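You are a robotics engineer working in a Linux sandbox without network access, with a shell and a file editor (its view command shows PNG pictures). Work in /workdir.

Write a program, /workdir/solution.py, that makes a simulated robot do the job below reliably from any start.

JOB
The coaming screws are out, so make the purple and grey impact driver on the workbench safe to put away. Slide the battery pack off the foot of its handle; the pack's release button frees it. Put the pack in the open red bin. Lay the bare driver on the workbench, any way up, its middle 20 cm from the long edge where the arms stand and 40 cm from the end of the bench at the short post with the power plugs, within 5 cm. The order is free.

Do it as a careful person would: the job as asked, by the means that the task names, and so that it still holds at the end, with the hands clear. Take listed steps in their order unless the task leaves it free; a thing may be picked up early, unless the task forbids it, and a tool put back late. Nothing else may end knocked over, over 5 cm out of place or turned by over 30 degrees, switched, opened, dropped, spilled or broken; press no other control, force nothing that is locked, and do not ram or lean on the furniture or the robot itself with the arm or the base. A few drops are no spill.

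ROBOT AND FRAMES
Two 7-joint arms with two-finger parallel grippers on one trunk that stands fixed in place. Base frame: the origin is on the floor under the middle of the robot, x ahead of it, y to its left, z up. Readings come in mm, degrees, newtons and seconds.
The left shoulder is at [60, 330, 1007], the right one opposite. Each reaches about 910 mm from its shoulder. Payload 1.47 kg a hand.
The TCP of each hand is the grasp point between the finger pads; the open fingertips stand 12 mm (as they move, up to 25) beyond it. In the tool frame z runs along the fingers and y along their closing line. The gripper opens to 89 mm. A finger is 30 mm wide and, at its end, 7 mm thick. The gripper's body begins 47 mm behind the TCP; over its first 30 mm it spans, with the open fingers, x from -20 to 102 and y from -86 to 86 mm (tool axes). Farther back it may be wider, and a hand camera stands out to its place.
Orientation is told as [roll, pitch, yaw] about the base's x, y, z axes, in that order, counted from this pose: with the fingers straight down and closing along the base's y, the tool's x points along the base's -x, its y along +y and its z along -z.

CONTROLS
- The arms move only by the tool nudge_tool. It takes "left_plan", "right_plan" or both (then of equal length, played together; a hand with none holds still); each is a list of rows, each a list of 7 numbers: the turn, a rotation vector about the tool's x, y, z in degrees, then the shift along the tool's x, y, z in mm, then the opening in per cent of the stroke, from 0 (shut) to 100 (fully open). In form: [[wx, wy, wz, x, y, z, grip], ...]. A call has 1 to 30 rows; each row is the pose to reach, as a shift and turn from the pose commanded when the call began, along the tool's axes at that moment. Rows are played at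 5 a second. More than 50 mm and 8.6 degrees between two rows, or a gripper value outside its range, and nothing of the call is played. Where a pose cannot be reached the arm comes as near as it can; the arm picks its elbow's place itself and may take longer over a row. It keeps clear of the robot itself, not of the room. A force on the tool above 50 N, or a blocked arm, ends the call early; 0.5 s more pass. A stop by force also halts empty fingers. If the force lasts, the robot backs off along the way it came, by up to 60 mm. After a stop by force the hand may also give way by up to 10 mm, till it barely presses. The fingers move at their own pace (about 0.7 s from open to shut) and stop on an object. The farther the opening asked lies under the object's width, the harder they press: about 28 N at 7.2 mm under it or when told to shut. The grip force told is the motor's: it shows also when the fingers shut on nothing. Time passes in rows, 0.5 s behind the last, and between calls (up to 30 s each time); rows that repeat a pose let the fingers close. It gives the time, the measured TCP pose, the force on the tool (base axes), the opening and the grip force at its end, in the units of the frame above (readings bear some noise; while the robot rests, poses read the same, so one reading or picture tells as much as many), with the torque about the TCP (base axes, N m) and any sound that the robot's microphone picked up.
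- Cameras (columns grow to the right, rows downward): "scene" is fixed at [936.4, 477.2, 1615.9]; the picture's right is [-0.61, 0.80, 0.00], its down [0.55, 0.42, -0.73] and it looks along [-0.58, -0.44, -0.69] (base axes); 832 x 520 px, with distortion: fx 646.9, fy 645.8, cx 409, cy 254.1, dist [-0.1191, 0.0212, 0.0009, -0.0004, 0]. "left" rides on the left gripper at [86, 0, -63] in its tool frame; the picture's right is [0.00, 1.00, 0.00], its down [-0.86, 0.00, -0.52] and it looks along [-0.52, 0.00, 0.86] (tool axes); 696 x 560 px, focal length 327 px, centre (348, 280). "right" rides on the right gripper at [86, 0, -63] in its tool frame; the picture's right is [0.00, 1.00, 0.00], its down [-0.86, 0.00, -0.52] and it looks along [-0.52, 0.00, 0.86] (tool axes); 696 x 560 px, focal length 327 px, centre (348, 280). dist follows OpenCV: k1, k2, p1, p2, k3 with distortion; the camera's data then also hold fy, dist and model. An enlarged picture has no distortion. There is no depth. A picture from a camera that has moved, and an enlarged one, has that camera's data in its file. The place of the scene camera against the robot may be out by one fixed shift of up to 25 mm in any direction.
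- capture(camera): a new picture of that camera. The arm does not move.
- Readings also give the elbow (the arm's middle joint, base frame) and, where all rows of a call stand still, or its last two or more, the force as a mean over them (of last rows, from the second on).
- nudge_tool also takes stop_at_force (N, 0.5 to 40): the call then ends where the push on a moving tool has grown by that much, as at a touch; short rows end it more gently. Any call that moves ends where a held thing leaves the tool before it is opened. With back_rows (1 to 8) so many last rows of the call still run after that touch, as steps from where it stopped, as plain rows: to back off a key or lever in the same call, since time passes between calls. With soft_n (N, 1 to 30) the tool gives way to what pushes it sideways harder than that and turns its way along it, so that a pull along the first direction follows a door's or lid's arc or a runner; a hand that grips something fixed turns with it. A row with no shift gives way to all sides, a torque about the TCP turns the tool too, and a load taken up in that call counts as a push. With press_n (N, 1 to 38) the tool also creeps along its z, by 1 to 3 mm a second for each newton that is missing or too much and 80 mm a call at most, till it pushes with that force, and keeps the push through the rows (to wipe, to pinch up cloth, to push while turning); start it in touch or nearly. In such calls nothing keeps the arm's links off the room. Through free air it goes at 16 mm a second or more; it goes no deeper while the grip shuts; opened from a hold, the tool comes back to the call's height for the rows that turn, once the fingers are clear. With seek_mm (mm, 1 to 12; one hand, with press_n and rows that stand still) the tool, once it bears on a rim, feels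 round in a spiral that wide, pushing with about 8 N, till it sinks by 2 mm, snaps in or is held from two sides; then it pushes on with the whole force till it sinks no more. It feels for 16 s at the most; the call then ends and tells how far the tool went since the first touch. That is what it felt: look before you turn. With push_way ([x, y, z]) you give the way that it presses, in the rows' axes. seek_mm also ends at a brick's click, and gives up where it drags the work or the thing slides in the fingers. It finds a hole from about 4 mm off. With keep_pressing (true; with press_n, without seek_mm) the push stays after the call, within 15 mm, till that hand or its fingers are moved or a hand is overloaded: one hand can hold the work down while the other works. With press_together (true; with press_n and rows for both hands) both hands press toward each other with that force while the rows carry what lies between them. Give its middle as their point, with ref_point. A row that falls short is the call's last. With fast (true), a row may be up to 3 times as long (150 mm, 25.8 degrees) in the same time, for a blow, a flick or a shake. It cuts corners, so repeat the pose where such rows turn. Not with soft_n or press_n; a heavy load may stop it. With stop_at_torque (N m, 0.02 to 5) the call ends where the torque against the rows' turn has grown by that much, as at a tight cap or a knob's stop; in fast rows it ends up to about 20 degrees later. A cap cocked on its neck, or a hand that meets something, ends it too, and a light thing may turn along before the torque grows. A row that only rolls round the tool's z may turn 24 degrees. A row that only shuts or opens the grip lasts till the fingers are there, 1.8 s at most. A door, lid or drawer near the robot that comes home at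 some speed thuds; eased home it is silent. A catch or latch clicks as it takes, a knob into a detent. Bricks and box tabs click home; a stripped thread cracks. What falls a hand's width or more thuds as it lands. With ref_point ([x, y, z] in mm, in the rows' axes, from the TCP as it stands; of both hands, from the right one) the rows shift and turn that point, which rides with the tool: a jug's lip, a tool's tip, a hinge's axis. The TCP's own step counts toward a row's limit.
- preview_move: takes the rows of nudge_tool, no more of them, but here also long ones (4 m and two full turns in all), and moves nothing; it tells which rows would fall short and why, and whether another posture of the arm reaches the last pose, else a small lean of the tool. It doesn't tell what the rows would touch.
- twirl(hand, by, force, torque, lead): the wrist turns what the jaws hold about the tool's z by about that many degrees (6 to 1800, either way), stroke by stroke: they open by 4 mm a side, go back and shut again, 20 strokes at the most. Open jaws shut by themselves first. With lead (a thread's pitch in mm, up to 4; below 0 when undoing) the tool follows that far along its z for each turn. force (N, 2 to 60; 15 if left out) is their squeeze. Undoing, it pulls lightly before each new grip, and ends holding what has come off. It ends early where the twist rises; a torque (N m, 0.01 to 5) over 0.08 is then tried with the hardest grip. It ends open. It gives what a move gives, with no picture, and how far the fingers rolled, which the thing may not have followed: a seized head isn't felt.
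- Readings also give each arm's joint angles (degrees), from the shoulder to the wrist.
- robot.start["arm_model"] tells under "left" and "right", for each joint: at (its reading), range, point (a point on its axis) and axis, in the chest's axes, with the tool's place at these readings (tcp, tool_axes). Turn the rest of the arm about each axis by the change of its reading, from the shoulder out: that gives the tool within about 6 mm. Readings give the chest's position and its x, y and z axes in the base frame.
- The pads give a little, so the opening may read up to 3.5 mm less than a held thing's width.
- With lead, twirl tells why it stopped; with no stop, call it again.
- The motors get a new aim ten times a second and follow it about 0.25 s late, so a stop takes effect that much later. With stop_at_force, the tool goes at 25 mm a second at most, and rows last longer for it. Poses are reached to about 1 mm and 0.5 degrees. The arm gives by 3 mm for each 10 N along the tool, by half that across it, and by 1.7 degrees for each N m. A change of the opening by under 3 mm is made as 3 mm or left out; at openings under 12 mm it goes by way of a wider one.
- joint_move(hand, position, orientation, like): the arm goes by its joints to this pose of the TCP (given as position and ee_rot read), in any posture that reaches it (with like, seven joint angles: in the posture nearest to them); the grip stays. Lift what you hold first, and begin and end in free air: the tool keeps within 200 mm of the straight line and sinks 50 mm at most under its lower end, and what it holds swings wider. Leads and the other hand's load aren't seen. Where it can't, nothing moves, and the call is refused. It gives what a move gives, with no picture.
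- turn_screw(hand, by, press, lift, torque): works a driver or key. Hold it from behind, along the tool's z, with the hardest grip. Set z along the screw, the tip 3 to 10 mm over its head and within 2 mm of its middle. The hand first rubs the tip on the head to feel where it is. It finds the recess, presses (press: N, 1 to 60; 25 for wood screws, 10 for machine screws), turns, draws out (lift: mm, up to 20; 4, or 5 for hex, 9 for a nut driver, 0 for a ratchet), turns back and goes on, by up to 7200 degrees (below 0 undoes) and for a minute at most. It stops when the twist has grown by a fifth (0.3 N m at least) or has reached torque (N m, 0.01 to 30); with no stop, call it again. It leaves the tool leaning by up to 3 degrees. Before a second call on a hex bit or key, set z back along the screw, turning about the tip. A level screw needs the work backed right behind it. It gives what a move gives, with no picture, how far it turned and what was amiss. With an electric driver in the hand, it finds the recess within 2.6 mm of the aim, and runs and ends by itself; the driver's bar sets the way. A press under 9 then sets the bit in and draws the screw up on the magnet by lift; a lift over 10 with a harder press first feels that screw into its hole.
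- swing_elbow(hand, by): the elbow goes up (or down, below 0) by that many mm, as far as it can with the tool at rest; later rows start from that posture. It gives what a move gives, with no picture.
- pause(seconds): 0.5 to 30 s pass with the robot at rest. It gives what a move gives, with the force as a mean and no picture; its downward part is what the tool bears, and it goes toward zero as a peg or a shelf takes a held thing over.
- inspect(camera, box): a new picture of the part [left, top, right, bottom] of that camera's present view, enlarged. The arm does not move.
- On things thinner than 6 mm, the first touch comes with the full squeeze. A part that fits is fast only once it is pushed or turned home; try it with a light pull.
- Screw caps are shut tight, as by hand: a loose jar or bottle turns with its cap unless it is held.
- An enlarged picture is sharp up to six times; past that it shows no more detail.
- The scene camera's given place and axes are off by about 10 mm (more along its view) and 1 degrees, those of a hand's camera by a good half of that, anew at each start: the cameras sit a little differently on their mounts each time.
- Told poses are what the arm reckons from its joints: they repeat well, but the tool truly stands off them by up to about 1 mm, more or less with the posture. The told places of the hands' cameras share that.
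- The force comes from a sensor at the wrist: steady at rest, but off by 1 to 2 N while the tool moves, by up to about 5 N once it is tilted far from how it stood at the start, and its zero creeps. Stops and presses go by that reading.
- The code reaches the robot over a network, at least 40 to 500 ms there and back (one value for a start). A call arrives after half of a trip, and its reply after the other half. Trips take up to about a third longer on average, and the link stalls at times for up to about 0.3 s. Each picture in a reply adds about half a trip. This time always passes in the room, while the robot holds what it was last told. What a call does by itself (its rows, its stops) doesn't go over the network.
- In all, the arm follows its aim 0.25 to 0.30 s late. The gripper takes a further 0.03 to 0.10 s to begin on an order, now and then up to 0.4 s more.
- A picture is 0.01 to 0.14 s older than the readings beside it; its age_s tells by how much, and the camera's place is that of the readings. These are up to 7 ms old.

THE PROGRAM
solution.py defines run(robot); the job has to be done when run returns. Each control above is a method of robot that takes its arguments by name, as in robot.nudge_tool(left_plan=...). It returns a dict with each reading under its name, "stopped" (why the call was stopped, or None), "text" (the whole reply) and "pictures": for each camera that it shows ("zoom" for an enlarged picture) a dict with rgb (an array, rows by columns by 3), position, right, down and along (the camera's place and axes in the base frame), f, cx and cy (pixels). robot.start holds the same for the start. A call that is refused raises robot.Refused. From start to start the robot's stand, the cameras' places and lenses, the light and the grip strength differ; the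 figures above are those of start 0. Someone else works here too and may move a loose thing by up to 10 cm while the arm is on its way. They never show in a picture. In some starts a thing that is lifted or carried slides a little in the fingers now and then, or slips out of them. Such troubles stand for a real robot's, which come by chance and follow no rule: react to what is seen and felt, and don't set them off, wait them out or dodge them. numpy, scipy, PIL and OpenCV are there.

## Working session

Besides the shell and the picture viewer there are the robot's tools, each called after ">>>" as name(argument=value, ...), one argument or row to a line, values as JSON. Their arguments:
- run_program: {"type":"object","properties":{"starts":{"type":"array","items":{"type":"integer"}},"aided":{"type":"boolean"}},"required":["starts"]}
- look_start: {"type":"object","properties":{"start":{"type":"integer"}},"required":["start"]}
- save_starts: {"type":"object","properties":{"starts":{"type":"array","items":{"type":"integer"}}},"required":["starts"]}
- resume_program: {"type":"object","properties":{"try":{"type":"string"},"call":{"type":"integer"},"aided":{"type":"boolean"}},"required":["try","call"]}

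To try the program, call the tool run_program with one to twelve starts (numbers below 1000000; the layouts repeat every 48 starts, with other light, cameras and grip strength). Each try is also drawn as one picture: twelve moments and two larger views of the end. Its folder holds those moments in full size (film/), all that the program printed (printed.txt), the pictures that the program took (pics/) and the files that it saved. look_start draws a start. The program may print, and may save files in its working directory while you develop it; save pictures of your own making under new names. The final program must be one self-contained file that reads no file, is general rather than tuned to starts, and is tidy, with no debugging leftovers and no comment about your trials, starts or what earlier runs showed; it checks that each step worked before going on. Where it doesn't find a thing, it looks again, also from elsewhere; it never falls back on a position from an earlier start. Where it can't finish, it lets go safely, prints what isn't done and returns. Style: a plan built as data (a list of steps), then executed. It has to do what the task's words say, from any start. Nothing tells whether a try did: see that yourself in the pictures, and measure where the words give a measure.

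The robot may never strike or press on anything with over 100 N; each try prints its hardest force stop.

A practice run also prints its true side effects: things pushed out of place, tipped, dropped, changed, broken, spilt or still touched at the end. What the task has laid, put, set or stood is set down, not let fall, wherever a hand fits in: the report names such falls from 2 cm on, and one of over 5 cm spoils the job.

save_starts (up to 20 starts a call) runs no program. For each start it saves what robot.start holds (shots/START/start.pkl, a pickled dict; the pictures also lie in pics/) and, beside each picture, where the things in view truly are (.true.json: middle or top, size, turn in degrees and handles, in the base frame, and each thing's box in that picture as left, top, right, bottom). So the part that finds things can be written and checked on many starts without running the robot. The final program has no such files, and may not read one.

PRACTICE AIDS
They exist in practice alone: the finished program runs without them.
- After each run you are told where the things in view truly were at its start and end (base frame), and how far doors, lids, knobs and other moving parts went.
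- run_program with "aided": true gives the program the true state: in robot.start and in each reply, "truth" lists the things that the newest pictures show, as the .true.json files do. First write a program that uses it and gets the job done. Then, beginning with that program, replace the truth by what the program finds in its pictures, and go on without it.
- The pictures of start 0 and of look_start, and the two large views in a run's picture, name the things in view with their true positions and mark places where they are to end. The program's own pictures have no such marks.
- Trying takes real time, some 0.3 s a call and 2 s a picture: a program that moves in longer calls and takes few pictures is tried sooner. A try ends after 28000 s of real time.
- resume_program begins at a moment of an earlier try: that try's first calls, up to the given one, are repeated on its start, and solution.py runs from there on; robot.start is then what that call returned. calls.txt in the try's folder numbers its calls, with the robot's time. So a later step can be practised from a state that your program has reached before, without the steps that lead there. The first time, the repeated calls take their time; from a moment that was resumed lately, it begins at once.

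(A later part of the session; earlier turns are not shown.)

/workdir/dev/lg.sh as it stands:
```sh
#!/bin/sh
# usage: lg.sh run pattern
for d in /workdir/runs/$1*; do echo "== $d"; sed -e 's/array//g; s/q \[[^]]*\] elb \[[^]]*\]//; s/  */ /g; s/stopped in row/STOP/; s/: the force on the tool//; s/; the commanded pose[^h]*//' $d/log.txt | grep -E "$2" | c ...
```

>>> run_program(
  starts=[22,23,24,25,26],
  aided=true,
)

```text
start 22: the program ran to its end; ended at 259 s after 126 calls; force stops 0; side effects: none; picture: runs/034_start22/film.png
truly, at the start (base frame, mm): impact driver middle [596.0, -33.0, 832.0], turned 44.0 degrees; battery pack middle [670.0, -103.0, 838.0], turned 44.0 degrees; parts bin middle [520.0, 250.0, 862.0], turned -180.0 degrees; staging bench top top [596.0, -20.0, 800.0], turned 90.0 degrees; impact driver chuck middle [596.0, 50.0, 829.0], turned to -0.0 degrees (shut 0.0, open 360.0); impact driver direction switch middle [575.0, -15.0, 835.0], slid to -4.0 (shut -4.0, open 4.0); impact driver trigger middle [600.0, -11.0, 832.0], slid to -0.0 (shut 0.0, open 8.0)
truly, at the end (base frame, mm): impact driver middle [577.0, -287.0, 831.0], turned -121.0 degrees; battery pack middle [521.0, 251.0, 842.0], turned -1.0 degrees; parts bin middle [520.0, 250.0, 862.0], turned -180.0 degrees; staging bench top top [596.0, -20.0, 800.0], turned 90.0 degrees; impact driver trigger middle [578.0, -309.0, 831.0], slid to -0.0 (shut 0.0, open 8.0); impact driver chuck middle [597.0, -368.0, 828.0], turned to -0.0 degrees (shut 0.0, open 360.0); impact driver direction switch middle [601.0, -299.0, 834.0], slid to -3.9 (shut -4.0, open 4.0); wooden wedge middle [720.0, 340.0, 809.0], turned -180.0 degrees; wooden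 wedge middle [720.0, 386.0, 809.0], turned -180.0 degrees; wooden wedge middle [720.0, 432.0, 809.0], turned -180.0 degrees; battery charger middle [710.0, -535.0, 824.0], turned 90.0 degrees; screw tray middle [710.0, 540.0, 816.0], turned -180.0 degrees; forward toe rail middle [838.0, -352.0, 819.0], turned 90.0 degrees
truly, parts that move: impact driver chuck turns from 0 (shut) to 360 (open) degrees: -0 at the start, -0 to -0 on the way, -0 at the end; impact driver direction switch slides from -4 (shut) to 4 (open) mm: -4 at the start, -4 to -3.9 on the way, -3.9 at the end; impact driver trigger slides from 0 (shut) to 8 (open) mm: -0 at the start, -0 to -0 on the way, -0 at the end; impact driver pack release button slides from 0 (shut) to 4 (open) mm: -0 at the start, -0 to 4 on the way, -0 at the end
Done: the pack is in the bin and the bare driver lies at its place.
top 800.5 cams [-11.6   3.9   5. ] [5.6 4.  5. ] presses 1

start 23: the program ran to its end; ended at 279 s after 125 calls; force stops 1, the hardest at 50 N; side effects: none; picture: runs/034_start23/film.png
truly, at the start (base frame, mm): impact driver middle [646.0, 17.0, 832.0], turned 44.0 degrees; battery pack middle [720.0, -53.0, 838.0], turned 44.0 degrees; parts bin middle [570.0, 300.0, 862.0], turned 180.0 degrees
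truly, at the end (base frame, mm): impact driver middle [628.0, -246.0, 831.0], turned -124.0 degrees; battery pack middle [572.0, 297.0, 842.0], turned -180.0 degrees; parts bin middle [570.0, 300.0, 862.0], turned -180.0 degrees; staging bench top top [646.0, 30.0, 800.0], turned 90.0 degrees; impact driver pack release button middle [515.0, 293.0, 841.0], slid to -0.0 (shut 0.0, open 4.0); impact driver chuck middle [646.0, -328.0, 828.0], turned to -0.0 degrees (shut 0.0, open 360.0); impact driver trigger middle [629.0, -268.0, 831.0], slid to -0.0 (shut 0.0, open 8.0); impact driver direction switch middle [652.0, -259.0, 834.0], slid to -3.9 (shut -4.0, open 4.0); wooden wedge middle [770.0, 390.0, 809.0], turned -180.0 degrees; wooden wedge middle [770.0, 436.0, 809.0], turned -180.0 degrees; wooden wedge middle [770.0, 482.0, 809.0], turned -180.0 degrees; old bronze screw middle [744.0, 580.0, 809.0], turned 102.0 degrees; old bronze screw middle [764.0, 580.0, 809.0], turned 92.0 degrees; screw tray middle [760.0, 590.0, 816.0], turned -180.0 degrees
truly, parts that move: impact driver direction switch slides from -4 (shut) to 4 (open) mm: -4 at the start, -4 to -3.9 on the way, -3.9 at the end; impact driver trigger slides from 0 (shut) to 8 (open) mm: -0 at the start, -0 to -0 on the way, -0 at the end; impact driver chuck turns from 0 (shut) to 360 (open) degrees: -0 at the start, -0 to -0 on the way, -0 at the end; impact driver pack release button slides from 0 (shut) to 4 (open) mm: -0 at the start, -0 to 4 on the way, -0 at the end
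Done: the pack is in the bin and the bare driver lies at its place.
top 800.3 cams [ 0.9 -0.9 -6.1] [0.6 5.2 7.1] presses 1

start 24: the program ran to its end; ended at 324 s after 138 calls; force stops 0; side effects: none; picture: runs/034_start24/film.png
truly, at the start (base frame, mm): impact driver middle [596.0, 17.0, 832.0], turned 44.0 degrees; battery pack middle [670.0, -53.0, 838.0], turned 44.0 degrees; parts bin middle [520.0, 300.0, 862.0], turned -180.0 degrees; staging bench top top [596.0, 30.0, 800.0], turned 90.0 degrees
truly, at the end (base frame, mm): impact driver middle [586.0, -251.0, 831.0], turned -118.0 degrees; battery pack middle [519.0, 301.0, 826.0], turned -1.0 degrees; parts bin middle [520.0, 300.0, 862.0], turned -180.0 degrees; staging bench top top [596.0, 30.0, 800.0], turned 90.0 degrees; impact driver chuck middle [611.0, -330.0, 828.0], turned to -0.0 degrees (shut 0.0, open 360.0); impact driver pack release button middle [576.0, 300.0, 822.0], slid to -0.0 (shut 0.0, open 4.0); impact driver trigger middle [589.0, -273.0, 831.0], slid to -0.0 (shut 0.0, open 8.0); impact driver direction switch middle [611.0, -261.0, 834.0], slid to -3.9 (shut -4.0, open 4.0); wooden wedge middle [720.0, 390.0, 809.0], turned -180.0 degrees; wooden wedge middle [720.0, 436.0, 809.0], turned -180.0 degrees; battery charger middle [710.0, -485.0, 824.0], turned 90.0 degrees; wooden wedge middle [720.0, 482.0, 809.0], turned -180.0 degrees; battery charger plug middle [695.0, -648.0, 875.0], turned -180.0 degrees; old bronze screw middle [694.0, 580.0, 809.0], turned 102.0 degrees; old bronze screw middle [713.0, 580.0, 809.0], turned 92.0 degrees; screw tray middle [710.0, 590.0, 816.0], turned -180.0 degrees
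truly, parts that move: impact driver direction switch slides from -4 (shut) to 4 (open) mm: -4 at the start, -4 to -3.9 on the way, -3.9 at the end; impact driver trigger slides from 0 (shut) to 8 (open) mm: -0 at the start, -0 to -0 on the way, -0 at the end; impact driver pack release button slides from 0 (shut) to 4 (open) mm: -0 at the start, -0 to 4 on the way, -0 at the end; impact driver chuck turns from 0 (shut) to 360 (open) degrees: -0 at the start, -0 to -0 on the way, -0 at the end
Setback in the step 'put the pack in the red bin': the pack has moved.
Done: the pack is in the bin and the bare driver lies at its place.
top 800.2 cams [-2.5 -0.1  2.7] [ 3.4 -0.6 -2.8] presses 1

start 25: the program ran to its end; ended at 325 s after 139 calls; force stops 0; side effects: none; picture: runs/034_start25/film.png
truly, at the start (base frame, mm): impact driver middle [596.0, 67.0, 832.0], turned 44.0 degrees; battery pack middle [670.0, -3.0, 838.0], turned 44.0 degrees; parts bin middle [520.0, 350.0, 862.0], turned 180.0 degrees; staging bench top top [596.0, 80.0, 800.0], turned 90.0 degrees; impact driver direction switch middle [575.0, 84.0, 835.0], slid to -4.0 (shut -4.0, open 4.0); impact driver chuck middle [596.0, 150.0, 829.0], turned to -0.0 degrees (shut 0.0, open 360.0); impact driver trigger middle [600.0, 89.0, 832.0], slid to -0.0 (shut 0.0, open 8.0)
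truly, at the end (base frame, mm): impact driver middle [586.0, -202.0, 831.0], turned -119.0 degrees; battery pack middle [521.0, 352.0, 842.0], turned 1.0 degrees; parts bin middle [520.0, 350.0, 862.0], turned -180.0 degrees; staging bench top top [596.0, 80.0, 800.0], turned 90.0 degrees; impact driver chuck middle [610.0, -282.0, 828.0], turned to -0.0 degrees (shut 0.0, open 360.0); impact driver trigger middle [589.0, -224.0, 831.0], slid to -0.0 (shut 0.0, open 8.0); impact driver direction switch middle [611.0, -213.0, 834.0], slid to -3.9 (shut -4.0, open 4.0); battery charger middle [710.0, -435.0, 824.0], turned 90.0 degrees; wooden wedge middle [720.0, 440.0, 809.0], turned -180.0 degrees; wooden wedge middle [720.0, 486.0, 809.0], turned -180.0 degrees; wooden wedge middle [720.0, 532.0, 809.0], turned -180.0 degrees; aft toe rail middle [838.0, 393.0, 819.0], turned 90.0 degrees; forward toe rail middle [838.0, -252.0, 819.0], turned 90.0 degrees; old bronze screw middle [694.0, 630.0, 809.0], turned 102.0 degrees; old bronze screw middle [714.0, 630.0, 809.0], turned 92.0 degrees
truly, parts that move: impact driver direction switch slides from -4 (shut) to 4 (open) mm: -4 at the start, -4 to -3.9 on the way, -3.9 at the end; impact driver chuck turns from 0 (shut) to 360 (open) degrees: -0 at the start, -0 to -0 on the way, -0 at the end; impact driver trigger slides from 0 (shut) to 8 (open) mm: -0 at the start, -0 to -0 on the way, -0 at the end; impact driver pack release button slides from 0 (shut) to 4 (open) mm: -0 at the start, -0 to 4 on the way, -0 at the end
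Setback in the step 'free the pack with its release button': the driver has moved.
Done: the pack is in the bin and the bare driver lies at its place.
top 800.3 cams [-2.8  1.3 -5.6] [ 1.4  1.4 -6.9] presses 1

start 26: the program ran to its end; ended at 263 s after 121 calls; force stops 0; side effects: none; picture: runs/034_start26/film.png
truly, at the start (base frame, mm): impact driver middle [546.0, 17.0, 832.0], turned 44.0 degrees; battery pack middle [620.0, -53.0, 838.0], turned 44.0 degrees; parts bin middle [470.0, 300.0, 862.0], turned -180.0 degrees; staging bench top top [546.0, 30.0, 800.0], turned 90.0 degrees; impact driver direction switch middle [525.0, 35.0, 835.0], slid to -4.0 (shut -4.0, open 4.0); impact driver chuck middle [546.0, 100.0, 829.0], turned to -0.0 degrees (shut 0.0, open 360.0)
truly, at the end (base frame, mm): impact driver middle [532.0, -251.0, 831.0], turned -118.0 degrees; battery pack middle [470.0, 304.0, 842.0], turned 0.0 degrees; parts bin middle [470.0, 300.0, 862.0], turned -180.0 degrees; staging bench top top [546.0, 30.0, 800.0], turned 90.0 degrees; impact driver chuck middle [557.0, -331.0, 828.0], turned to -0.0 degrees (shut 0.0, open 360.0); impact driver trigger middle [535.0, -273.0, 831.0], slid to -0.0 (shut 0.0, open 8.0); impact driver direction switch middle [557.0, -262.0, 834.0], slid to -3.9 (shut -4.0, open 4.0); wooden wedge middle [670.0, 390.0, 809.0], turned -180.0 degrees; wooden wedge middle [670.0, 436.0, 809.0], turned -180.0 degrees; battery charger middle [660.0, -485.0, 824.0], turned 90.0 degrees; wooden wedge middle [670.0, 482.0, 809.0], turned -180.0 degrees; battery charger plug middle [645.0, -648.0, 875.0], turned -180.0 degrees; aft toe rail middle [788.0, 343.0, 819.0], turned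 90.0 degrees; forward toe rail middle [788.0, -302.0, 819.0], turned 90.0 degrees; old bronze screw middle [644.0, 580.0, 809.0], turned 102.0 degrees; screw tray middle [660.0, 590.0, 816.0], turned -180.0 degrees
truly, parts that move: impact driver direction switch slides from -4 (shut) to 4 (open) mm: -4 at the start, -4 to -3.9 on the way, -3.9 at the end; impact driver chuck turns from 0 (shut) to 360 (open) degrees: -0 at the start, -0 to -0 on the way, -0 at the end; impact driver pack release button slides from 0 (shut) to 4 (open) mm: -0 at the start, -0 to 4 on the way, -0 at the end; impact driver trigger slides from 0 (shut) to 8 (open) mm: -0 at the start, -0 to -0 on the way, -0 at the end
Done: the pack is in the bin and the bare driver lies at its place.
top 800.0 cams [ 1.9 -2.  -9. ] [  0.9  -1.6 -10.5] presses 1
```

```bash
cd /workdir && f(){ sed -e 's/array//g; s/q \[[^]]*\] elb \[[^]]*\]//; s/  */ /g; s/stopped in row/STOP/; s/: the force on the tool//' ; }; echo 23; grep -B4 -A3 "limit" runs/034_start23/log.txt | f | cut -c1-130; echo 24; f < runs/034_start24/log.txt | grep -E "pack|room|down|offset" | tail -22 | cut -c1-100; echo 25;  f < runs/034_start25/log.txt | sed -n '/#9 /,/click/p' | cut -c1-100 | head -32; sh dev/lg.sh 034 "room|offset" 30 | tr '\n' ' '
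```

```text
23
131 nudge r [ 552. -114. 873.] yaw -187 F [-11.4 -40.5 -4.1] g 89.3 
 * rock 18 [-11.1 -40. -4. ] [ 4.2 -2.4 1.5] -6.984687904357164
133 nudge r [ 543. -107. 870.] yaw -183 F [-20.1 -38.2 -3. ] g 89.3 heard: pop
 * rock 21 [-19.8 -37.7 -2.9] [ 3.9 -2.3 1.4] -7.086509355874758
134 nudge l [588. -31. 860.] yaw 238 F [-0.4 0.2 -0.3] g 0.0 STOP 5 (right hand) passed its limit at 50 N (the readings are from a
134 nudge r [ 538. -104. 875.] yaw -182 F [ 0. -1.1 0.5] g 88.9 STOP 5 (right hand) passed its limit at 50 N (the readings are fro
136 nudge r [ 538. -104. 995.] yaw -182 F [-0.1 -0.4 0.2] g 88.9 
138 nudge l [587. -29. 994.] yaw 238 F [-0.3 0.2 -0.7] g 0.0 
141 nudge l [ 539. 360. 1120.] yaw 230 F [-0.2 0.2 -0.1] g 88.9 
24
 search #19 the pack 0.59 (([511., -99., 838.]), 46) err u 2.5 v 1.6 yaw 179.6 tilt 86
 follow #19 the pack 0.61 (([511., -99., 838.]), -135) err u 3.0 v 1.6 yaw -0.7 tilt 86
 * offset 89.99242168608859
 follow #21 the pack 0.27 (([604., -70., 838.]), -120) err u -82.2 v 47.9 yaw 14.0 tilt 86
 search #22 the pack 0.60 (([511., -99., 838.]), 46) err u 2.6 v 1.6 yaw 179.7 tilt 86
 follow #22 the pack 0.61 (([511., -99., 838.]), -135) err u 3.0 v 1.6 yaw -0.7 tilt 86
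 * offset 90.75760766006022
 search #25 the pack 0.62 (([513., -97., 838.]), -134) err u -0.3 v 1.1 yaw -0.4 tilt 86
 follow #25 the pack 0.62 (([513., -97., 838.]), -134) err u -0.2 v 1.3 yaw -0.4 tilt 86
 * room 24.782294767271075
 search #26 the pack 0.62 (([513., -97., 838.]), -134) err u -0.3 v 1.1 yaw -0.4 tilt 86
 follow #26 the pack 0.62 (([513., -97., 838.]), -134) err u -0.3 v 1.1 yaw -0.4 tilt 86
 follow #27 the pack 0.22 (([498., -95., 838.]), -130) err u -7.7 v 44.0 yaw 0.1 tilt 0
 search #30 the pack 0.62 (([459., -73., 822.]), -130) err u -0.2 v 0.1 yaw -0.1 tilt 0
 follow #30 the pack 0.22 (([491., -97., 838.]), -132) err u -2.2 v 39.9 yaw -1.7 tilt 0
 search #31 the pack 0.65 (([459., -72., 822.]), -130) err u -1.0 v -0.6 yaw 0.2 tilt 0
 follow #31 the pack 0.65 (([459., -72., 822.]), -130) err u -1.0 v -0.5 yaw 0.2 tilt 0
 * room 38.38961335215657
 search #32 the pack 0.66 (([459., -72., 822.]), -130) err u -1.2 v -0.9 yaw 0.2 tilt 0
 follow #32 the pack 0.66 (([459., -72., 822.]), -130) err u -1.0 v -0.6 yaw 0.2 tilt 0
 follow #33 the pack 0.66 (([459., -72., 822.]), -130) err u -0.4 v -0.8 yaw -0.1 tilt 0
 * down [ 0.4 0.3 17.3] [-1.2 -0.1 1.4]
25
 search #9 the bin 0.64 (([517., 351., 800.]), 91) err u 1.0 v 2.7 yaw 0.9 tilt 0
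 follow #9 the bin 0.64 (([517., 351., 800.]), 91) err u 0.9 v 2.6 yaw 0.8 tilt 0
74 swing r [ 590. -142. 995.] yaw -215 F [0.3 0.2 0.2] g 88.7 
76 nudge r [ 586. -146. 1004.] yaw -214 F [0. 0. 0.3] g 88.7 
77 swing r [ 586. -146. 1004.] yaw -214 F [0.1 0.1 0.2] g 88.7 
 search #10 the driver 0.61 (([ 507., -126., 838.]), -120) err u 2.0 v -0.9 yaw -0.3 tilt 87
 follow #10 the driver 0.61 (([ 507., -127., 838.]), -120) err u 2.2 v -0.6 yaw -0.3 tilt 87
81 nudge r [ 481. -194. 983.] yaw -202 F [ 0.2 -0.4 0.1] g 88.7 
82 swing r [ 481. -194. 983.] yaw -202 F [ 0.1 -0.1 0.3] g 88.7 
86 nudge l [ 552. -43. 1002.] yaw 237 F [ 0.1 0. -0.2] g 0.0 
92 nudge l [552. -42. 860.] yaw 237 F [0.1 0.2 0. ] g 0.0 
93 nudge l [552. -42. 861.] yaw 237 F [0. 0. 0.] g 0.0 
99 nudge r [ 494. -174. 874.] yaw -202 F [-0.3 0. 0.2] g 88.7 
 follow #11 the driver 0.49 (([ 512., -126., 838.]), -123) err u -0.2 v 3.0 yaw -3.4 tilt 87
103 nudge r [ 494. -174. 874.] yaw -202 F [-0.5 0. 0.2] g 88.7 
105 nudge r [ 482. -201. 914.] yaw -202 F [-0.4 0. -0.4] g 88.7 
106 nudge r [ 482. -201. 996.] yaw -202 F [-0.4 -0.1 0.2] g 88.7 
108 nudge l [552. -42. 861.] yaw 237 F [0.2 0.1 0.1] g 21.9 
110 nudge l [544. -23. 906.] yaw 237 F [ 0.2 -0.1 -0.3] g 21.9 
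111 nudge l [543. -23. 995.] yaw 237 F [ 0.1 0.2 -0.4] g 88.7 
112 swing r [ 483. -202. 995.] yaw -202 F [0.1 0.3 0.1] g 88.7 
115 nudge r [ 540. -359. 1120.] yaw -230 F [ 0. 0. -0.1] g 88.7 
118 nudge l [ 539. 361. 1118.] yaw 230 F [ 0. -0.2 -0.1] g 88.7 
 search #12 the bin 0.64 (([518., 351., 800.]), 91) err u 1.2 v 2.3 yaw 0.9 tilt 0
 follow #12 the bin 0.64 (([518., 351., 800.]), 91) err u 1.4 v 2.3 yaw 0.9 tilt 0
123 nudge r [ 583. -148. 1003.] yaw -215 F [0. 0.2 0.3] g 88.7 
 search #13 the driver 0.60 (([ 507., -126., 838.]), -120) err u 1.9 v -1.4 yaw -0.3 tilt 87
 follow #13 the driver 0.60 (([ 507., -126., 838.]), -120) err u 1.9 v -1.4 yaw -0.3 tilt 87
127 nudge r [ 481. -194. 983.] yaw -202 F [-0.1 0.1 0.2] g 88.7 
130 nudge l [551. -41. 999.] yaw 237 F [-0.4 -0.3 -0.2] g 0.0 
137 nudge l [552. -42. 860.] yaw 238 F [0. 0.2 0. ] g 0.0 
143 nudge r [ 493. -174. 873.] yaw -202 F [-0.2 -0.4 0.3] g 88.7 
== /workdir/runs/034_start22  * offset 23.667699507979204  * offset 94.66402787747856  * offset 95.16583461152734  * room 34.12174833995034 == /workdir/runs/034_start23  * offset 25.039169315294767  * offset 96.02576462893501  * offset 95.95756514950587  * room 28.048866243729556 == /workdir/runs/034_start24  * offset 22.098868749327423  * offset 89.99242168608859  * offset 90.75760766006022  * room 24.782294767271075  * room 38.38961335215657 == /workdir/runs/034_start25  * offset 21.75683800555586  * offset 90.49406344308746  * offset 90.64574486887908  * room 26.11029723143357 == /workdir/runs/034_start26  * offset 12.92749008895387  * offset 82.51134980199342  * offset 82.46793083000104  * room 11.997153386074544 
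```

```bash
cd /workdir && ls && wc -l src/* && cat src/a_motion.py src/b_vision.py
```

```text
__pycache__
dev
pics
runs
shots
solution.py
src
start0
   84 src/a_motion.py
  211 src/b_vision.py
  106 src/c_things.py
  250 src/d_cell.py
  329 src/e_steps.py
  980 total
"""Takes the battery pack off the impact driver, puts it in the red bin and lays the driver at its place.

The pack only slides while its button is held, and the button lies on the face that leads. So the left
fingertips prop the pack's back, while the edge of one right fingertip holds the button in and rocks onto
the nose of the driver's foot, which moves the pack along its rails and past the latch.

Lengths are in mm, angles in degrees, forces in N.
"""
import contextlib
import itertools
import math
from collections import namedtuple

import cv2
import numpy as np
from scipy.spatial import ConvexHull
from scipy.spatial.transform import Rotation

UP = np.array([0.0, 0.0, 1.0])
STILL = np.zeros(3)
FINGERS_DOWN = np.diag([-1.0, 1.0, -1.0])
STROKE = 89.0


class Trouble(Exception):
    """A step did not have the effect that it should have."""


def require(condition, trouble):
    if not condition:
        raise Trouble(trouble)


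# ---------------------------------------------------------------- geometry

def unit(vector):
    return np.asarray(vector, float) / np.linalg.norm(vector)


def level(vector):
    """The horizontal part of a vector."""
    return vector - UP * vector[2]


def turn(rotvec):
    return Rotation.from_rotvec(rotvec, degrees=True).as_matrix()


def heading(degrees):
    return turn(UP * degrees)[:, 0]


def tool_axes(camera_side, lean=STILL):
    """Fingers down, the camera toward camera_side, the wrist off the vertical by lean per unit of height."""
    z = -unit(UP + lean)
    y = unit(np.cross(z, camera_side))
    return np.column_stack([np.cross(y, z), y, z])


class Pose:
    def __init__(self, position, axes):
        self.position, self.axes = np.asarray(position, float), np.asarray(axes, float)

    def __call__(self, *local):
        """The base-frame place of a point, or of a list of points, given in this frame."""
        return self.position + np.squeeze(np.array(local, float)) @ self.axes.T

    def local(self, point):
        return (point - self.position) @ self.axes

    def shifted(self, by):
        return Pose(self.position + by, self.axes)

    def direction(self, axis):
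        """The horizontal direction of one of the axes."""
        return unit(level(self.axes[:, axis]))

    def near(self, other, distance, angle):
        twist = Rotation.from_matrix(self.axes.T @ other.axes).magnitude()
        return np.linalg.norm(self.position - other.position) <= distance and math.degrees(twist) <= angle

    def carried(self, start, end):
        """Where this frame gets to if it rides on a frame that goes from start to end."""
        return Pose(end(start.local(self.position)), end.axes @ start.axes.T @ self.axes)


# ---------------------------------------------------------------- seeing

COLOURS = ("purple", "red", "dark", "grey")
EDGE_DIRECTIONS = 12


def ramp(values, low, high):
    return np.clip((values - low) / (high - low), 0, 1).astype(np.float32)


class View:
    """A hand camera's picture, with maps of its colours and edges."""

    def __init__(self, picture, origin):
        self.origin = np.array(origin, float)
        self.axes = np.array([picture["right"], picture["down"], picture["along"]], float)
        self.focal = picture["f"]
        self.centre = np.array([picture["cx"], picture["cy"]]) - 0.5
        rgb = cv2.GaussianBlur(np.asarray(picture["rgb"], np.float32), (0, 0), 0.8)
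        self.height, self.width = rgb.shape[:2]
        red, green, blue = np.moveaxis(rgb, 2, 0)
        total = red + green + blue + 30
        purple = ramp((np.minimum(red, blue) - green - 0.5 * np.maximum(red - blue, 0)) / total, 0.02, 0.07)
        reddish = ramp((red - np.maximum(green, blue)) / total, 0.07, 0.14)
        brightness = total / np.percentile(total, 70)
        dark = 1 - ramp(brightness, 0.45, 0.8)
        yellow = (red + green - 2 * blue) / total
        pale = ramp(np.percentile(yellow, 70) - yellow, 0.03, 0.09) * (1 - ramp(brightness, 0.86, 0.98))
        grey = np.maximum(dark, pale) * (1 - purple) * (1 - reddish)
        self.colours = np.stack([purple, reddish, dark, grey])
        self.log_rgb = np.log(rgb + 12)
        self.open = np.ones(total.shape, np.uint8)
        self.edge_maps = {}

    def project(self, points):
        local = (points - self.origin) @ self.axes.T
        return self.centre + self.focal * local[..., :2] / np.maximum(local[..., 2:], 1.0)

    def on_level(self, pixels, height):
        """Where the rays through these pixels meet a horizontal plane."""
        rays = ((pixels - self.centre) / self.focal) @ self.axes[:2] + self.axes[2]
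        return self.origin + rays * (height - self.origin[2]) / np.minimum(rays[..., 2:], -1e-3)

    def edges(self, blur):
        """For each direction, how clearly the picture changes along it and not across it."""
        if blur not in self.edge_maps:
            smooth = cv2.GaussianBlur(self.log_rgb, (0, 0), 0.5 + 0.25 * blur)
            dx, dy = (cv2.Sobel(smooth, cv2.CV_32F, i, 1 - i) * (0.12 + 0.03 * blur) for i in (1, 0))
            xx, yy, xy = (dx * dx).sum(2), (dy * dy).sum(2), (dx * dy).sum(2)
            size = np.sqrt(xx + yy) + 1e-6
            weight = size / (size + 0.08)
            maps = []
            for angle in np.arange(EDGE_DIRECTIONS) * 2 * math.pi / EDGE_DIRECTIONS:
                match = ((xx - yy) * math.cos(angle) + 2 * xy * math.sin(angle)) / size ** 2
                maps.append(cv2.GaussianBlur(weight * np.maximum(match, 0) ** 2, (0, 0), blur))
            self.edge_maps[blur] = np.stack(maps)
        return self.edge_maps[blur]

    def sample(self, maps, layers, pixels):
        """Interpolated values of the given layers at the pixels; 0 outside the picture."""
        x, y = np.moveaxis(pixels, -1, 0)
        inside = (x >= 0) & (x <= self.width - 1) & (y >= 0) & (y <= self.height - 1)
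        stacked = maps.reshape(-1, self.width)
        return inside * cv2.remap(stacked, x.astype(np.float32), (y + layers * self.height).astype(np.float32),
                                  cv2.INTER_LINEAR)

    def shows(self, pixels):
        x, y = np.moveaxis(np.round(np.clip(pixels, -1, (self.width, self.height))).astype(int), -1, 0)
        return np.pad(self.open, (0, 1))[y, x] > 0

    def redness(self, points):
        return self.sample(self.log_rgb @ np.float32([1, -1, 0]), 0, self.project(points)[None])[0]

    def wood_step(self, lines, inward):
        """For each line of points, how much lighter and warmer it is on its inward side than on the other."""
        wood = cv2.GaussianBlur(self.log_rgb @ np.float32([1, 1, -1]), (0, 0), 2)
        inside, outside = self.project(lines + 5 * inward), self.project(lines - 5 * inward)
        step = np.clip(self.sample(wood, 0, inside) - self.sample(wood, 0, outside), -0.6, 0.6)
        return (step * self.shows(inside) * self.shows(outside)).mean(1)

    def cover(self, points):
        """Leaves the part of the picture that these points enclose out of all matching."""
        cv2.fillConvexPoly(self.open, cv2.convexHull(np.round(self.project(points)).astype(np.int32)), 0)

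    def patches(self, colour):
        """The middle pixels of the connected areas of a colour, largest first; of grey, those of its wide parts."""
        mask = (self.colours[COLOURS.index(colour)] > 0.5).astype(np.uint8) * self.open
        if colour == "grey":
            width = cv2.GaussianBlur(cv2.distanceTransform(mask, cv2.DIST_L2, 5), (0, 0), 2)
            mask = np.uint8((width > 12) & (width > 0.9 * cv2.dilate(width, np.ones((41, 41)))))
        _, _, stats, middles = cv2.connectedComponentsWithStats(mask)
        areas = stats[1:, cv2.CC_STAT_AREA]
        return [middles[1 + i] for i in np.argsort(-areas) if areas[i] >= 30]


class Shape:
    """A rigid thing as convex parts, each a (colour, corner points) pair."""

    def __init__(self, *parts):
        self.parts = [(colour, np.array(corners, float)) for colour, corners in parts]
        self.faces = [ConvexHull(corners).equations for _, corners in self.parts]

    @property
    def corners(self):
        return np.vstack([corners for _, corners in self.parts])

    def distance(self, points):
        """How far the nearest of the points stays outside the thing's convex hull."""
        faces = ConvexHull(self.corners).equations
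        return (points @ faces[:, :3].T + faces[:, 3]).max(1).min()

    def hidden(self, eye, points):
        """Which of the points lie behind or inside a part, seen from eye (all in the thing's frame)."""
        rays = points - eye
        result = np.zeros(len(points), bool)
        for faces in self.faces:
            slope = rays @ faces[:, :3].T
            depth = -(faces[:, :3] @ eye + faces[:, 3] + 0.3) / np.where(abs(slope) < 1e-9, 1e-9, slope)
            enter = np.where(slope < 0, depth, 0).max(1)
            result |= enter < np.minimum(np.where(slope >= 0, depth, np.inf).min(1), 1)
        return result

    def marks(self, pose, view, spacing):
        """Points that the view should show: on the parts' outlines, and on their coloured faces.

        Each of the two sets comes with the layers of the edge or colour maps that its points belong in."""
        eye = pose.local(view.origin)
        rim, skin = [], [np.empty((0, 4))]
        for (colour, corners), faces in zip(self.parts, self.faces):
            pixels = view.project(pose(corners))
            ring = cv2.convexHull(pixels.astype(np.float32), returnPoints=False)[:, 0]
            along = np.roll(pixels[ring], -1, 0) - pixels[ring]
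            ends = np.append(0, np.cumsum(np.linalg.norm(along, axis=1)))
            at = np.arange(spacing / 2, ends[-1], max(spacing, ends[-1] / 400))
            side = np.searchsorted(ends, at) - 1
            share = ((at - ends[side]) / np.diff(ends)[side])[:, None]
            points = corners[ring[side]] * (1 - share) + corners[np.roll(ring, -1)[side]] * share
            normals = np.arctan2(along[side, 0], -along[side, 1]) / math.pi * EDGE_DIRECTIONS
            rim.append(np.column_stack([points, np.round(normals) % EDGE_DIRECTIONS]))
            if colour in COLOURS:
                rays = points + (corners.mean(0) - points) * np.resize([0.15, 0.5], len(at))[:, None] - eye
                slope = np.minimum(rays @ faces[:, :3].T, 0)
                depth = np.where(slope < 0, -(faces[:, :3] @ eye + faces[:, 3]) / (slope - 1e-9), 0).max(1)
                skin.append(np.column_stack([eye + rays * depth[:, None], np.full(len(at), COLOURS.index(colour))]))
        result = []
        for marks in (np.vstack(rim), np.vstack(skin)):
            marks = marks[~self.hidden(eye, marks[:, :3])]
            points = pose.position + marks[:, :3] @ pose.axes.T
            shown = view.shows(view.project(points))
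            result.append((points[shown], marks[shown, 3], len(points)))
        return result

    def fit(self, pose, views, motions, steps, in_sight=0.3):
        """Moves the pose by the motions, each a (spin, shift) pair, till it matches the views best.

        Returns the pose and a score from 0 to 1, which suffers if less than in_sight of the thing shows."""
        grid = np.array(list(itertools.product(range(-3, 4), repeat=len(motions))), float)
        motions = np.array(motions, float)
        score = 0.0
        for step in steps:
            spins, shifts = step * grid @ motions[:, 0], step * grid @ motions[:, 1]
            totals = -1e-6 * (grid ** 2).sum(1)
            for view in views:
                step_pixels = step * view.focal / np.linalg.norm(pose.position - view.origin)
                blur = min((0.7, 1.5, 3.0, 6.0), key=lambda b: abs(b - step_pixels / 2))
                marks = self.marks(pose, view, 3 + 2 * blur)
                for (points, layers, count), maps, weight in zip(marks, (view.edges(blur), view.colours), (0.75, 0.25)):
                    if len(points):
                        moved = points + shifts[:, None] + np.cross(np.radians(spins)[:, None], points - pose.position)
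                        found = view.sample(maps, layers, view.project(moved)).sum(1)
                        totals += weight * found / max(len(points), in_sight * count) / len(views)
            best = totals.argmax()
            pose, score = Pose(pose.position + shifts[best], turn(spins[best]) @ pose.axes), totals[best]
        return pose, float(score)


def block(xs, ys, zs):
    return list(itertools.product(xs, ys, zs))


def rounded(half_x, half_y, radius):
    """Outline of a rectangle with round corners."""
    return [(sx * (half_x - radius + radius * math.cos(a)), sy * (half_y - radius + radius * math.sin(a)))
            for sx in (-1, 1) for sy in (-1, 1) for a in np.linspace(0, math.pi / 2, 4)]


def fingers(gap):
    """The ends of the open fingers, in tool axes."""
    return Shape(*[("dark", [(x, side * (gap / 2 + y), z - 8) for x, z in rounded(15, 20, 3) for y in (1.1, 7.7)])
                   for side in (-1, 1)])


def tip_reach(gap):
    """How far the fingertips stand beyond the TCP."""
    return 25 - 13 * (gap / STROKE) ** 2


def gripper_outline(gap):
    """The parts of the gripper that hide things from its camera, in tool axes."""
    half, tip = gap / 2, tip_reach(gap)
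    return [block((-20, 28), (-70, 70), (-55, -45))] + [
        block((-16, 16), (side * (half - 1), side * (half + 9)), (tip - 45, tip + 1))
        + block((-16, 16), (side * (half + 5), side * (half + 45)), (-50, tip - 48)) for side in (-1, 1)]


OPEN_HAND = (block((-15, 0, 15), (-53, -44, 44, 53), range(-36, 13, 12))
             + block(range(-20, 29, 12), range(-88, 89, 16), (-36, -56, -77))
             + block(range(42, 103, 15), range(-40, 41, 20), (-47, -77))
             + block(range(-48, 49, 16), range(-48, 49, 16), (-80, -110)))
```

```bash
cd /workdir && cat src/c_things.py
```

```text
def slab(half_u, half_w, radius, low, high, chamfer=0.0):
    """A plate with round corners across the driver's upright axis."""
    levels = ((low, chamfer), (low + chamfer, 0), (high - chamfer, 0), (high, chamfer))
    return [(u, v, w) for v, inset in levels for u, w in rounded(half_u - inset, half_w - inset, radius)]


def oval(u, v, half_u, half_w):
    return [(u + half_u * math.cos(a), v, half_w * math.sin(a)) for a in np.arange(16) * math.pi / 8]


def barrel(*sections):
    """A round part on the bit's axis; each section is (place along the axis, radius)."""
    return [(u, 162 + r * math.cos(a), r * math.sin(a)) for u, r in sections for a in np.arange(20) * math.pi / 10]


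# The driver's frame has its origin in the middle of the fitted pack, u along the bit and v up the handle.
PACK_PARTS = (
    ("grey", slab(55.7, 37.5, 4.5, -21.5, -5, 2.3)),
    ("purple", slab(55.7, 37.5, 4.5, -5, 11.3, 2.3)),
    ("grey", block((-42, 40), (11.3, 21.5), (-27.5, 27.5))),
    ("light", block((55.7, 59.5), (-2.5, 8.5), (-16, 16))),
)
BODY_PARTS = (
    ("grey", block((-37.5, 36), (13.7, 22.4), (-34.4, 34.4))),
    ("grey", slab(51, 34.3, 19.5, 22.4, 29.4) + oval(-6.6, 38, 40.6, 27) + oval(-20, 48.4, 24.5, 17)),
    ("grey", oval(-25.3, 48.4, 22, 16.5) + oval(-20.3, 97, 22.3, 21.6) + oval(-12, 134, 18.2, 19.5)),
    ("grey", block((9, 19), (103.5, 126), (-4, 4))),
    ("light", block((-13.5, -2.3), (125, 132), (0, 28))),
    ("grey", barrel((-59, 25.7), (-45.7, 29))),
    ("purple", barrel((-45.7, 29), (0, 29))),
    ("light", barrel((0, 29), (20.4, 24), (26, 12.4))),
    ("grey", barrel((26, 9.4), (45.5, 9.4))),
    ("light", barrel((45.5, 3.2), (84, 3.2), (129, 1.5))),
)
BIN_PARTS = (
    ("red", block((-117, 115), (-72, 72), (0, 3))),
    ("red", block((-117, 117), (-75, -72), (0, 125))),
    ("red", block((-117, 117), (72, 75), (0, 125))),
    ("red", block((-117, -105), (-72, 72), (0, 125))),
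    ("red", block((114, 117), (-72, 72), (0, 65))),
)

ON_THE_BENCH = [(STILL, (1, 0, 0)), (STILL, (0, 1, 0)), (0.7 * UP, STILL)]
FINE_STEPS = (2, 1, 0.4)
NEARBY = range(-80, 81, 40)


def by_score(match):
    return match[1]


class Thing:
    """Something loose on the bench: its shape, its telling colours and the ways in which it can rest."""

    def __init__(self, name, parts, colours, mark, rests, least_score):
        self.name, self.shape, self.colours = name, Shape(*parts), colours
        self.mark, self.least_score = np.array(mark, float), least_score
        self.rests = [(turn(spin), height) for spin, height in rests]

    def follow(self, pose, view, motions=ON_THE_BENCH):
        """The best match close to the given pose, as (pose, score)."""
        return max((self.shape.fit(pose, [view], motions, first + FINE_STEPS) for first in ((), (5,))), key=by_score)

    def guesses(self, view, top, pixel):
        """Resting poses on a surface of height top that would show the thing's mark at the pixel."""
        for (axes, height), yaw in itertools.product(self.rests, range(0, 360, 20)):
            axes = turn(UP * yaw) @ axes
            mark = axes @ self.mark
            yield Pose(view.on_level(pixel, top + height + mark[2]) - mark, axes)

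    def search(self, view, top, possible, last=None):
        """The best match that is possible(pose), as (pose, score): on patches of its colours, or round its last pose."""
        guesses = [last.shifted(shift) for shift in block(NEARBY, NEARBY, [0])] if last else []
        for colour in self.colours:
            by_patch = [list(filter(possible, self.guesses(view, top, pixel))) for pixel in view.patches(colour)]
            guesses += itertools.chain(*list(filter(None, by_patch))[:5])
        rough = [self.shape.fit(pose, [view], ON_THE_BENCH, (7,), in_sight=0.7) for pose in guesses]
        fine = [self.shape.fit(pose, [view], ON_THE_BENCH, (5,) + FINE_STEPS, in_sight=0.7)
                for pose, _ in sorted(rough, key=by_score)[-6:]]
        return max((match for match in fine if possible(match[0])), key=by_score, default=(None, 0.0))


ON_ITS_SIDE = ((-3, 0, 0), 38)
DRIVER = Thing("the driver", PACK_PARTS + BODY_PARTS, ["purple"], (-23, 162, 15), [ON_ITS_SIDE], 0.42)
BODY = Thing("the bare driver", BODY_PARTS, ["purple"], (-23, 162, 15), [ON_ITS_SIDE], 0.42)
PACK = Thing("the pack", PACK_PARTS, ["purple", "grey"], (0, 4, 0),
             [ON_ITS_SIDE, ((183, 0, 0), 38), ((90, 0, 0), 22), ((-90, 0, 0), 22)], 0.5)
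BIN = Thing("the bin", BIN_PARTS, ["red"], (0, 0, 60), [((0, 0, 0), 0)], 0.35)


def bench_edge(views, poses, line, inward):
    """Of the poses, the one in which a line of points lies best on an edge of the bench top."""
    lines = np.array([pose(line) for pose in poses])
    steps = np.mean([view.wood_step(lines, poses[len(poses) // 2].axes @ inward) for view in views], 0)
    require(steps.max() > 0.07, "the bench's edges are not to be seen")
    return poses[steps.argmax()]


def bench_corner(views, top):
    """The bench's frame: its origin is the corner at the plug end, and y runs along the arms' edge."""
    poses = [Pose((x, -330, top), turn(UP * yaw)) for x in range(270, 560, 2) for yaw in np.arange(-8, 8.1, 0.5)]
    edge = bench_edge(views, poses, [(0, y, 0) for y in range(-160, 160, 8)], (1, 0, 0))
    poses = [Pose(edge(0, y, 0), edge.axes) for y in range(-560, -80, 2)]
    return bench_edge(views, poses, [(x, 0, 0) for x in range(20, 220, 5)], (0, 1, 0))
```

```bash
cd /workdir && cat src/d_cell.py
```

```text
# ---------------------------------------------------------------- the robot

NOMINAL_BENCH_HEIGHT = 800.0
TRAVEL_HEIGHT = 215.0
EASY_REACH = 620.0
STRAY = 260.0


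class Hand:
    def __init__(self, cell, side):
        self.cell, self.side = cell, side
        self.outward = 1.0 if side == "left" else -1.0
        self.shoulder = np.array([60.0, 330.0 * self.outward, 1007.0])
        self.opening = self.gap
        self.first_posture = self.reading("joint angles").tolist()
        self.camera_mount = None
        self.taken_from = None

    def reading(self, name):
        return np.array(self.cell.readings[f"{self.side}_{name}"], float)

    @property
    def pose(self):
        axes = Rotation.from_euler("xyz", self.reading("ee_rot"), degrees=True).as_matrix() @ FINGERS_DOWN
        return Pose(self.reading("position"), axes)

    @property
    def force(self):
        return self.reading("wrist_force")

    @property
    def gap(self):
        return float(self.reading("finger_gap"))

    @property
    def holding(self):
        return self.opening == 0 and self.gap > 15

    def tilt_and_yaw(self, axes):
        """Splits tool axes into a tilt and a yaw that lies within this wrist's range."""
        normal = np.cross(-UP, axes[:, 2])
        size = np.linalg.norm(normal)
        tilt = normal / max(size, 1e-9) * math.degrees(math.atan2(size, -axes[2, 2]))
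        flat = turn(-tilt) @ axes @ FINGERS_DOWN
        lowest = 140 * self.outward - 180
        return tilt, lowest + (math.degrees(math.atan2(flat[1, 0], flat[0, 0])) - lowest) % 360

    def rows(self, start, path):
        grip = min(100.0, 100 * self.opening / STROKE)
        return [[*Rotation.from_matrix(start.axes.T @ pose.axes).as_rotvec(degrees=True).tolist(),
                 *start.local(pose.position).tolist(), grip] for pose in path]

    def move(self, goal, step=35.0, twist=8.0, rest=1, **options):
        """Goes straight to the goal, step mm and twist degrees a row at most. Returns why it stopped, if it did."""
        start = self.pose
        (tilt, yaw), (end_tilt, end_yaw) = self.tilt_and_yaw(start.axes), self.tilt_and_yaw(goal.axes)
        way, angle = goal.position - start.position, math.hypot(*(end_tilt - tilt), end_yaw - yaw)
        count = max(1, math.ceil(max(np.linalg.norm(way) / step, angle / twist)))
        path = [Pose(start.position + way * share,
                     turn(tilt + (end_tilt - tilt) * share) @ turn(UP * (yaw + (end_yaw - yaw) * share)) @ FINGERS_DOWN)
                for share in np.minimum(np.arange(1, count + rest + 1) / count, 1)]
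        for first in range(0, len(path), 30):
            part = path[first:first + 30]
            stopped = self.cell.call("nudge_tool", **{self.side + "_plan": self.rows(start, part)}, **options)["stopped"]
            if stopped:
                return stopped
            start = part[-1]
        return None

    def go(self, goal, slack=10.0, **options):
        """A move that has to arrive."""
        stopped = self.move(goal, **options)
        require(not stopped, f"the {self.side} hand was stopped: {stopped}")
        require(self.pose.near(goal, slack, slack), f"the {self.side} hand fell short")

    def set_fingers(self, opening):
        self.opening = opening
        self.move(self.pose, rest=2)

    def rise(self, step=35.0):
        missing = self.cell.top + TRAVEL_HEIGHT - self.pose.position[2]
        if missing > 50:
            self.go(self.pose.shifted(UP * (missing - 20)), slack=40, step=step, rest=0)

    def raise_elbow(self):
        """Keeps the arm upright, clear of the timbers beside the robot and of its joints' limits."""
        if abs(self.reading("joint angles")[2]) > 32:
            self.cell.call("swing_elbow", hand=self.side, by=250)

    def unwind(self):
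        """An arm close to its joints' limits swings wide in straight moves; it returns to a good posture by its joints."""
        joints = self.reading("joint angles")
        if abs(joints[2]) > 85 or abs(joints[6]) > 165:
            goal = self.lookouts()[0]
            self.move(Pose(level(self.pose.position) + UP * goal.position[2], self.pose.axes))
            angles = Rotation.from_matrix(goal.axes @ FINGERS_DOWN).as_euler("xyz", degrees=True)
            self.cell.call("joint_move", hand=self.side, position=goal.position.tolist(), orientation=angles.tolist(),
                           like=self.first_posture)

    def travel(self, goal):
        """Goes to a pose above the things on the bench."""
        if not self.pose.near(goal, 5, 2):
            self.rise()
            self.raise_elbow()
            self.unwind()
            self.go(goal, slack=40)
            self.raise_elbow()

    def lean_to_reach(self, point):
        """The lean toward the shoulder that brings a far point within reach."""
        back = level(self.shoulder - point)
        return unit(back) * np.clip((np.linalg.norm(back) - EASY_REACH) / 300, 0, 0.45)

    def look(self):
        tool = self.pose
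        picture = self.cell.call("capture", camera=self.side)["pictures"][self.side]
        view = View(picture, tool(self.camera_mount))
        for part in gripper_outline(self.gap):
            view.cover(tool(part))
        return view

    def calibrate(self):
        """Finds where the camera really sits from where the open fingers appear in its picture."""
        tool = self.pose
        picture = self.cell.call("capture", camera=self.side)["pictures"][self.side]
        view = View(picture, picture["position"])
        seen, score = fingers(self.gap).fit(tool, [view], [(STILL, axis) for axis in view.axes], (4, 2, 1, 0.5, 0.25))
        self.camera_mount = seen.local(view.origin)
        return score > 0.45

    def lookouts(self):
        """Poses from which the camera sees this hand's side of the bench, and the middle."""
        return [Pose((x, y * self.outward, self.cell.top + 320), tool_axes(heading(side * self.outward)))
                for x, y, side in ((540, 360, 50), (380, 150, 180), (420, 380, 180), (520, 60, 40))]

    def park(self):
        self.rise()
        self.opening = STROKE
        self.travel(self.lookouts()[0])


class Cell:
    """The robot, and what it knows of the bench and the things on it."""

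    def __init__(self, robot):
        self.robot, self.readings, self.sounds = robot, robot.start, []
        self.left, self.right = Hand(self, "left"), Hand(self, "right")
        self.top, self.corner = NOMINAL_BENCH_HEIGHT, None
        self.places = {}
        self.margin = 3.0
        self.presses, self.unlatched, self.separated = 0, False, False

    def call(self, control, **arguments):
        reply = getattr(self.robot, control)(**arguments)
        if "left_position" in reply:
            self.readings = reply
        self.sounds += [line for line in reply["text"].splitlines() if line.startswith("heard")]
        return reply

    def heard(self, sound):
        return any(sound in line for line in self.sounds)

    def inset(self, point):
        """How far a point lies inside the bench's edges at the known corner."""
        return self.corner.local(point)[:2].min()

    def spot(self, thing, view):
        """The thing's pose on the bench if the view shows it, else None."""
        last = self.places.get(thing)

        def possible(pose):
            close = last is None or np.linalg.norm(level(pose.position - last.position)) < STRAY
            return close and self.inset(pose.position) > 0 and np.linalg.norm(level(pose.position)) < 1000

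        pose, score = thing.search(view, self.top, possible, last)
        if last:
            pose, score = max((pose, score), thing.follow(last, view), key=by_score)
        if score < thing.least_score:
            return None
        self.places[thing] = pose
        return pose

    def find(self, thing, hand):
        """Looks for the thing from where the hand is, then from elsewhere."""
        for lookout in [None] + hand.lookouts():
            if lookout:
                hand.travel(lookout)
            pose = self.spot(thing, hand.look())
            if pose:
                return pose
        raise Trouble(f"{thing.name} is not to be seen")

    def room(self, points, things):
        """How far the points stay from the things."""
        return min(thing.shape.distance(self.places[thing].local(points)) for thing in things)

    def hover(self, thing, hand, aim, back=170):
        """Brings the hand to just short of the tool pose aim(thing's pose), looking again till the thing stays put."""
        pose = self.places.get(thing) or self.find(thing, hand)
        for _ in range(4):
            tool = aim(pose)
            hand.travel(tool.shifted(-back * tool.axes[:, 2]))
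            pose = self.find(thing, hand)
            if aim(pose).near(tool, 25, 12):
                return pose
        raise Trouble(f"{thing.name} does not stay put")

    def confirm(self, thing, hand):
        """A close look that the thing still lies where the hand was aimed at."""
        pose, score = thing.follow(self.places[thing], hand.look())
        require(score > 0.42 and pose.near(self.places[thing], 7, 3), f"{thing.name} has moved")
        return pose

    def grasp(self, thing, hand, aim, widths):
        """Takes hold of the thing, with the tool at aim(thing's pose); returns that pose of the thing."""
        pose = self.hover(thing, hand, aim)
        tool = aim(pose)
        hand.go(tool.shifted(-72 * tool.axes[:, 2]), rest=2)
        self.confirm(thing, hand)
        if hand.move(tool, step=5, stop_at_force=8):
            self.margin += 8
            raise Trouble(f"something is in the way of the fingers at {thing.name}")
        require(hand.pose.near(tool, 5, 5), f"the hand does not reach {thing.name}")
        hand.taken_from = hand.pose
        hand.set_fingers(0)
        require(widths[0] < hand.gap < widths[1], f"the fingers did not close on {thing.name}")
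        return pose

    def let_go(self, hand):
        """Opens the fingers a little, rises clear and opens them fully."""
        hand.set_fingers(min(STROKE, hand.gap + 22))
        hand.move(hand.pose.shifted(-50 * hand.pose.axes[:, 2]), step=15, rest=0)
        hand.opening = STROKE
        hand.rise()

    def clear_hands(self):
        """Sets down what is held where it was taken from, and brings both hands up and aside."""
        self.call("pause", seconds=1)
        for hand in (self.right, self.left):
            if hand.holding:
                hand.move(hand.pose.shifted(15 * UP), step=8)
                lift = UP * max(0.0, hand.pose.position[2] - hand.taken_from.position[2])
                hand.move(hand.taken_from.shifted(lift), step=15, stop_at_force=15)
                hand.move(hand.taken_from.shifted(-4 * UP), step=5, stop_at_force=14)
            if hand.pose.position[2] < self.top + 130:
                self.let_go(hand)
        for hand in (self.right, self.left):
            hand.park()
```

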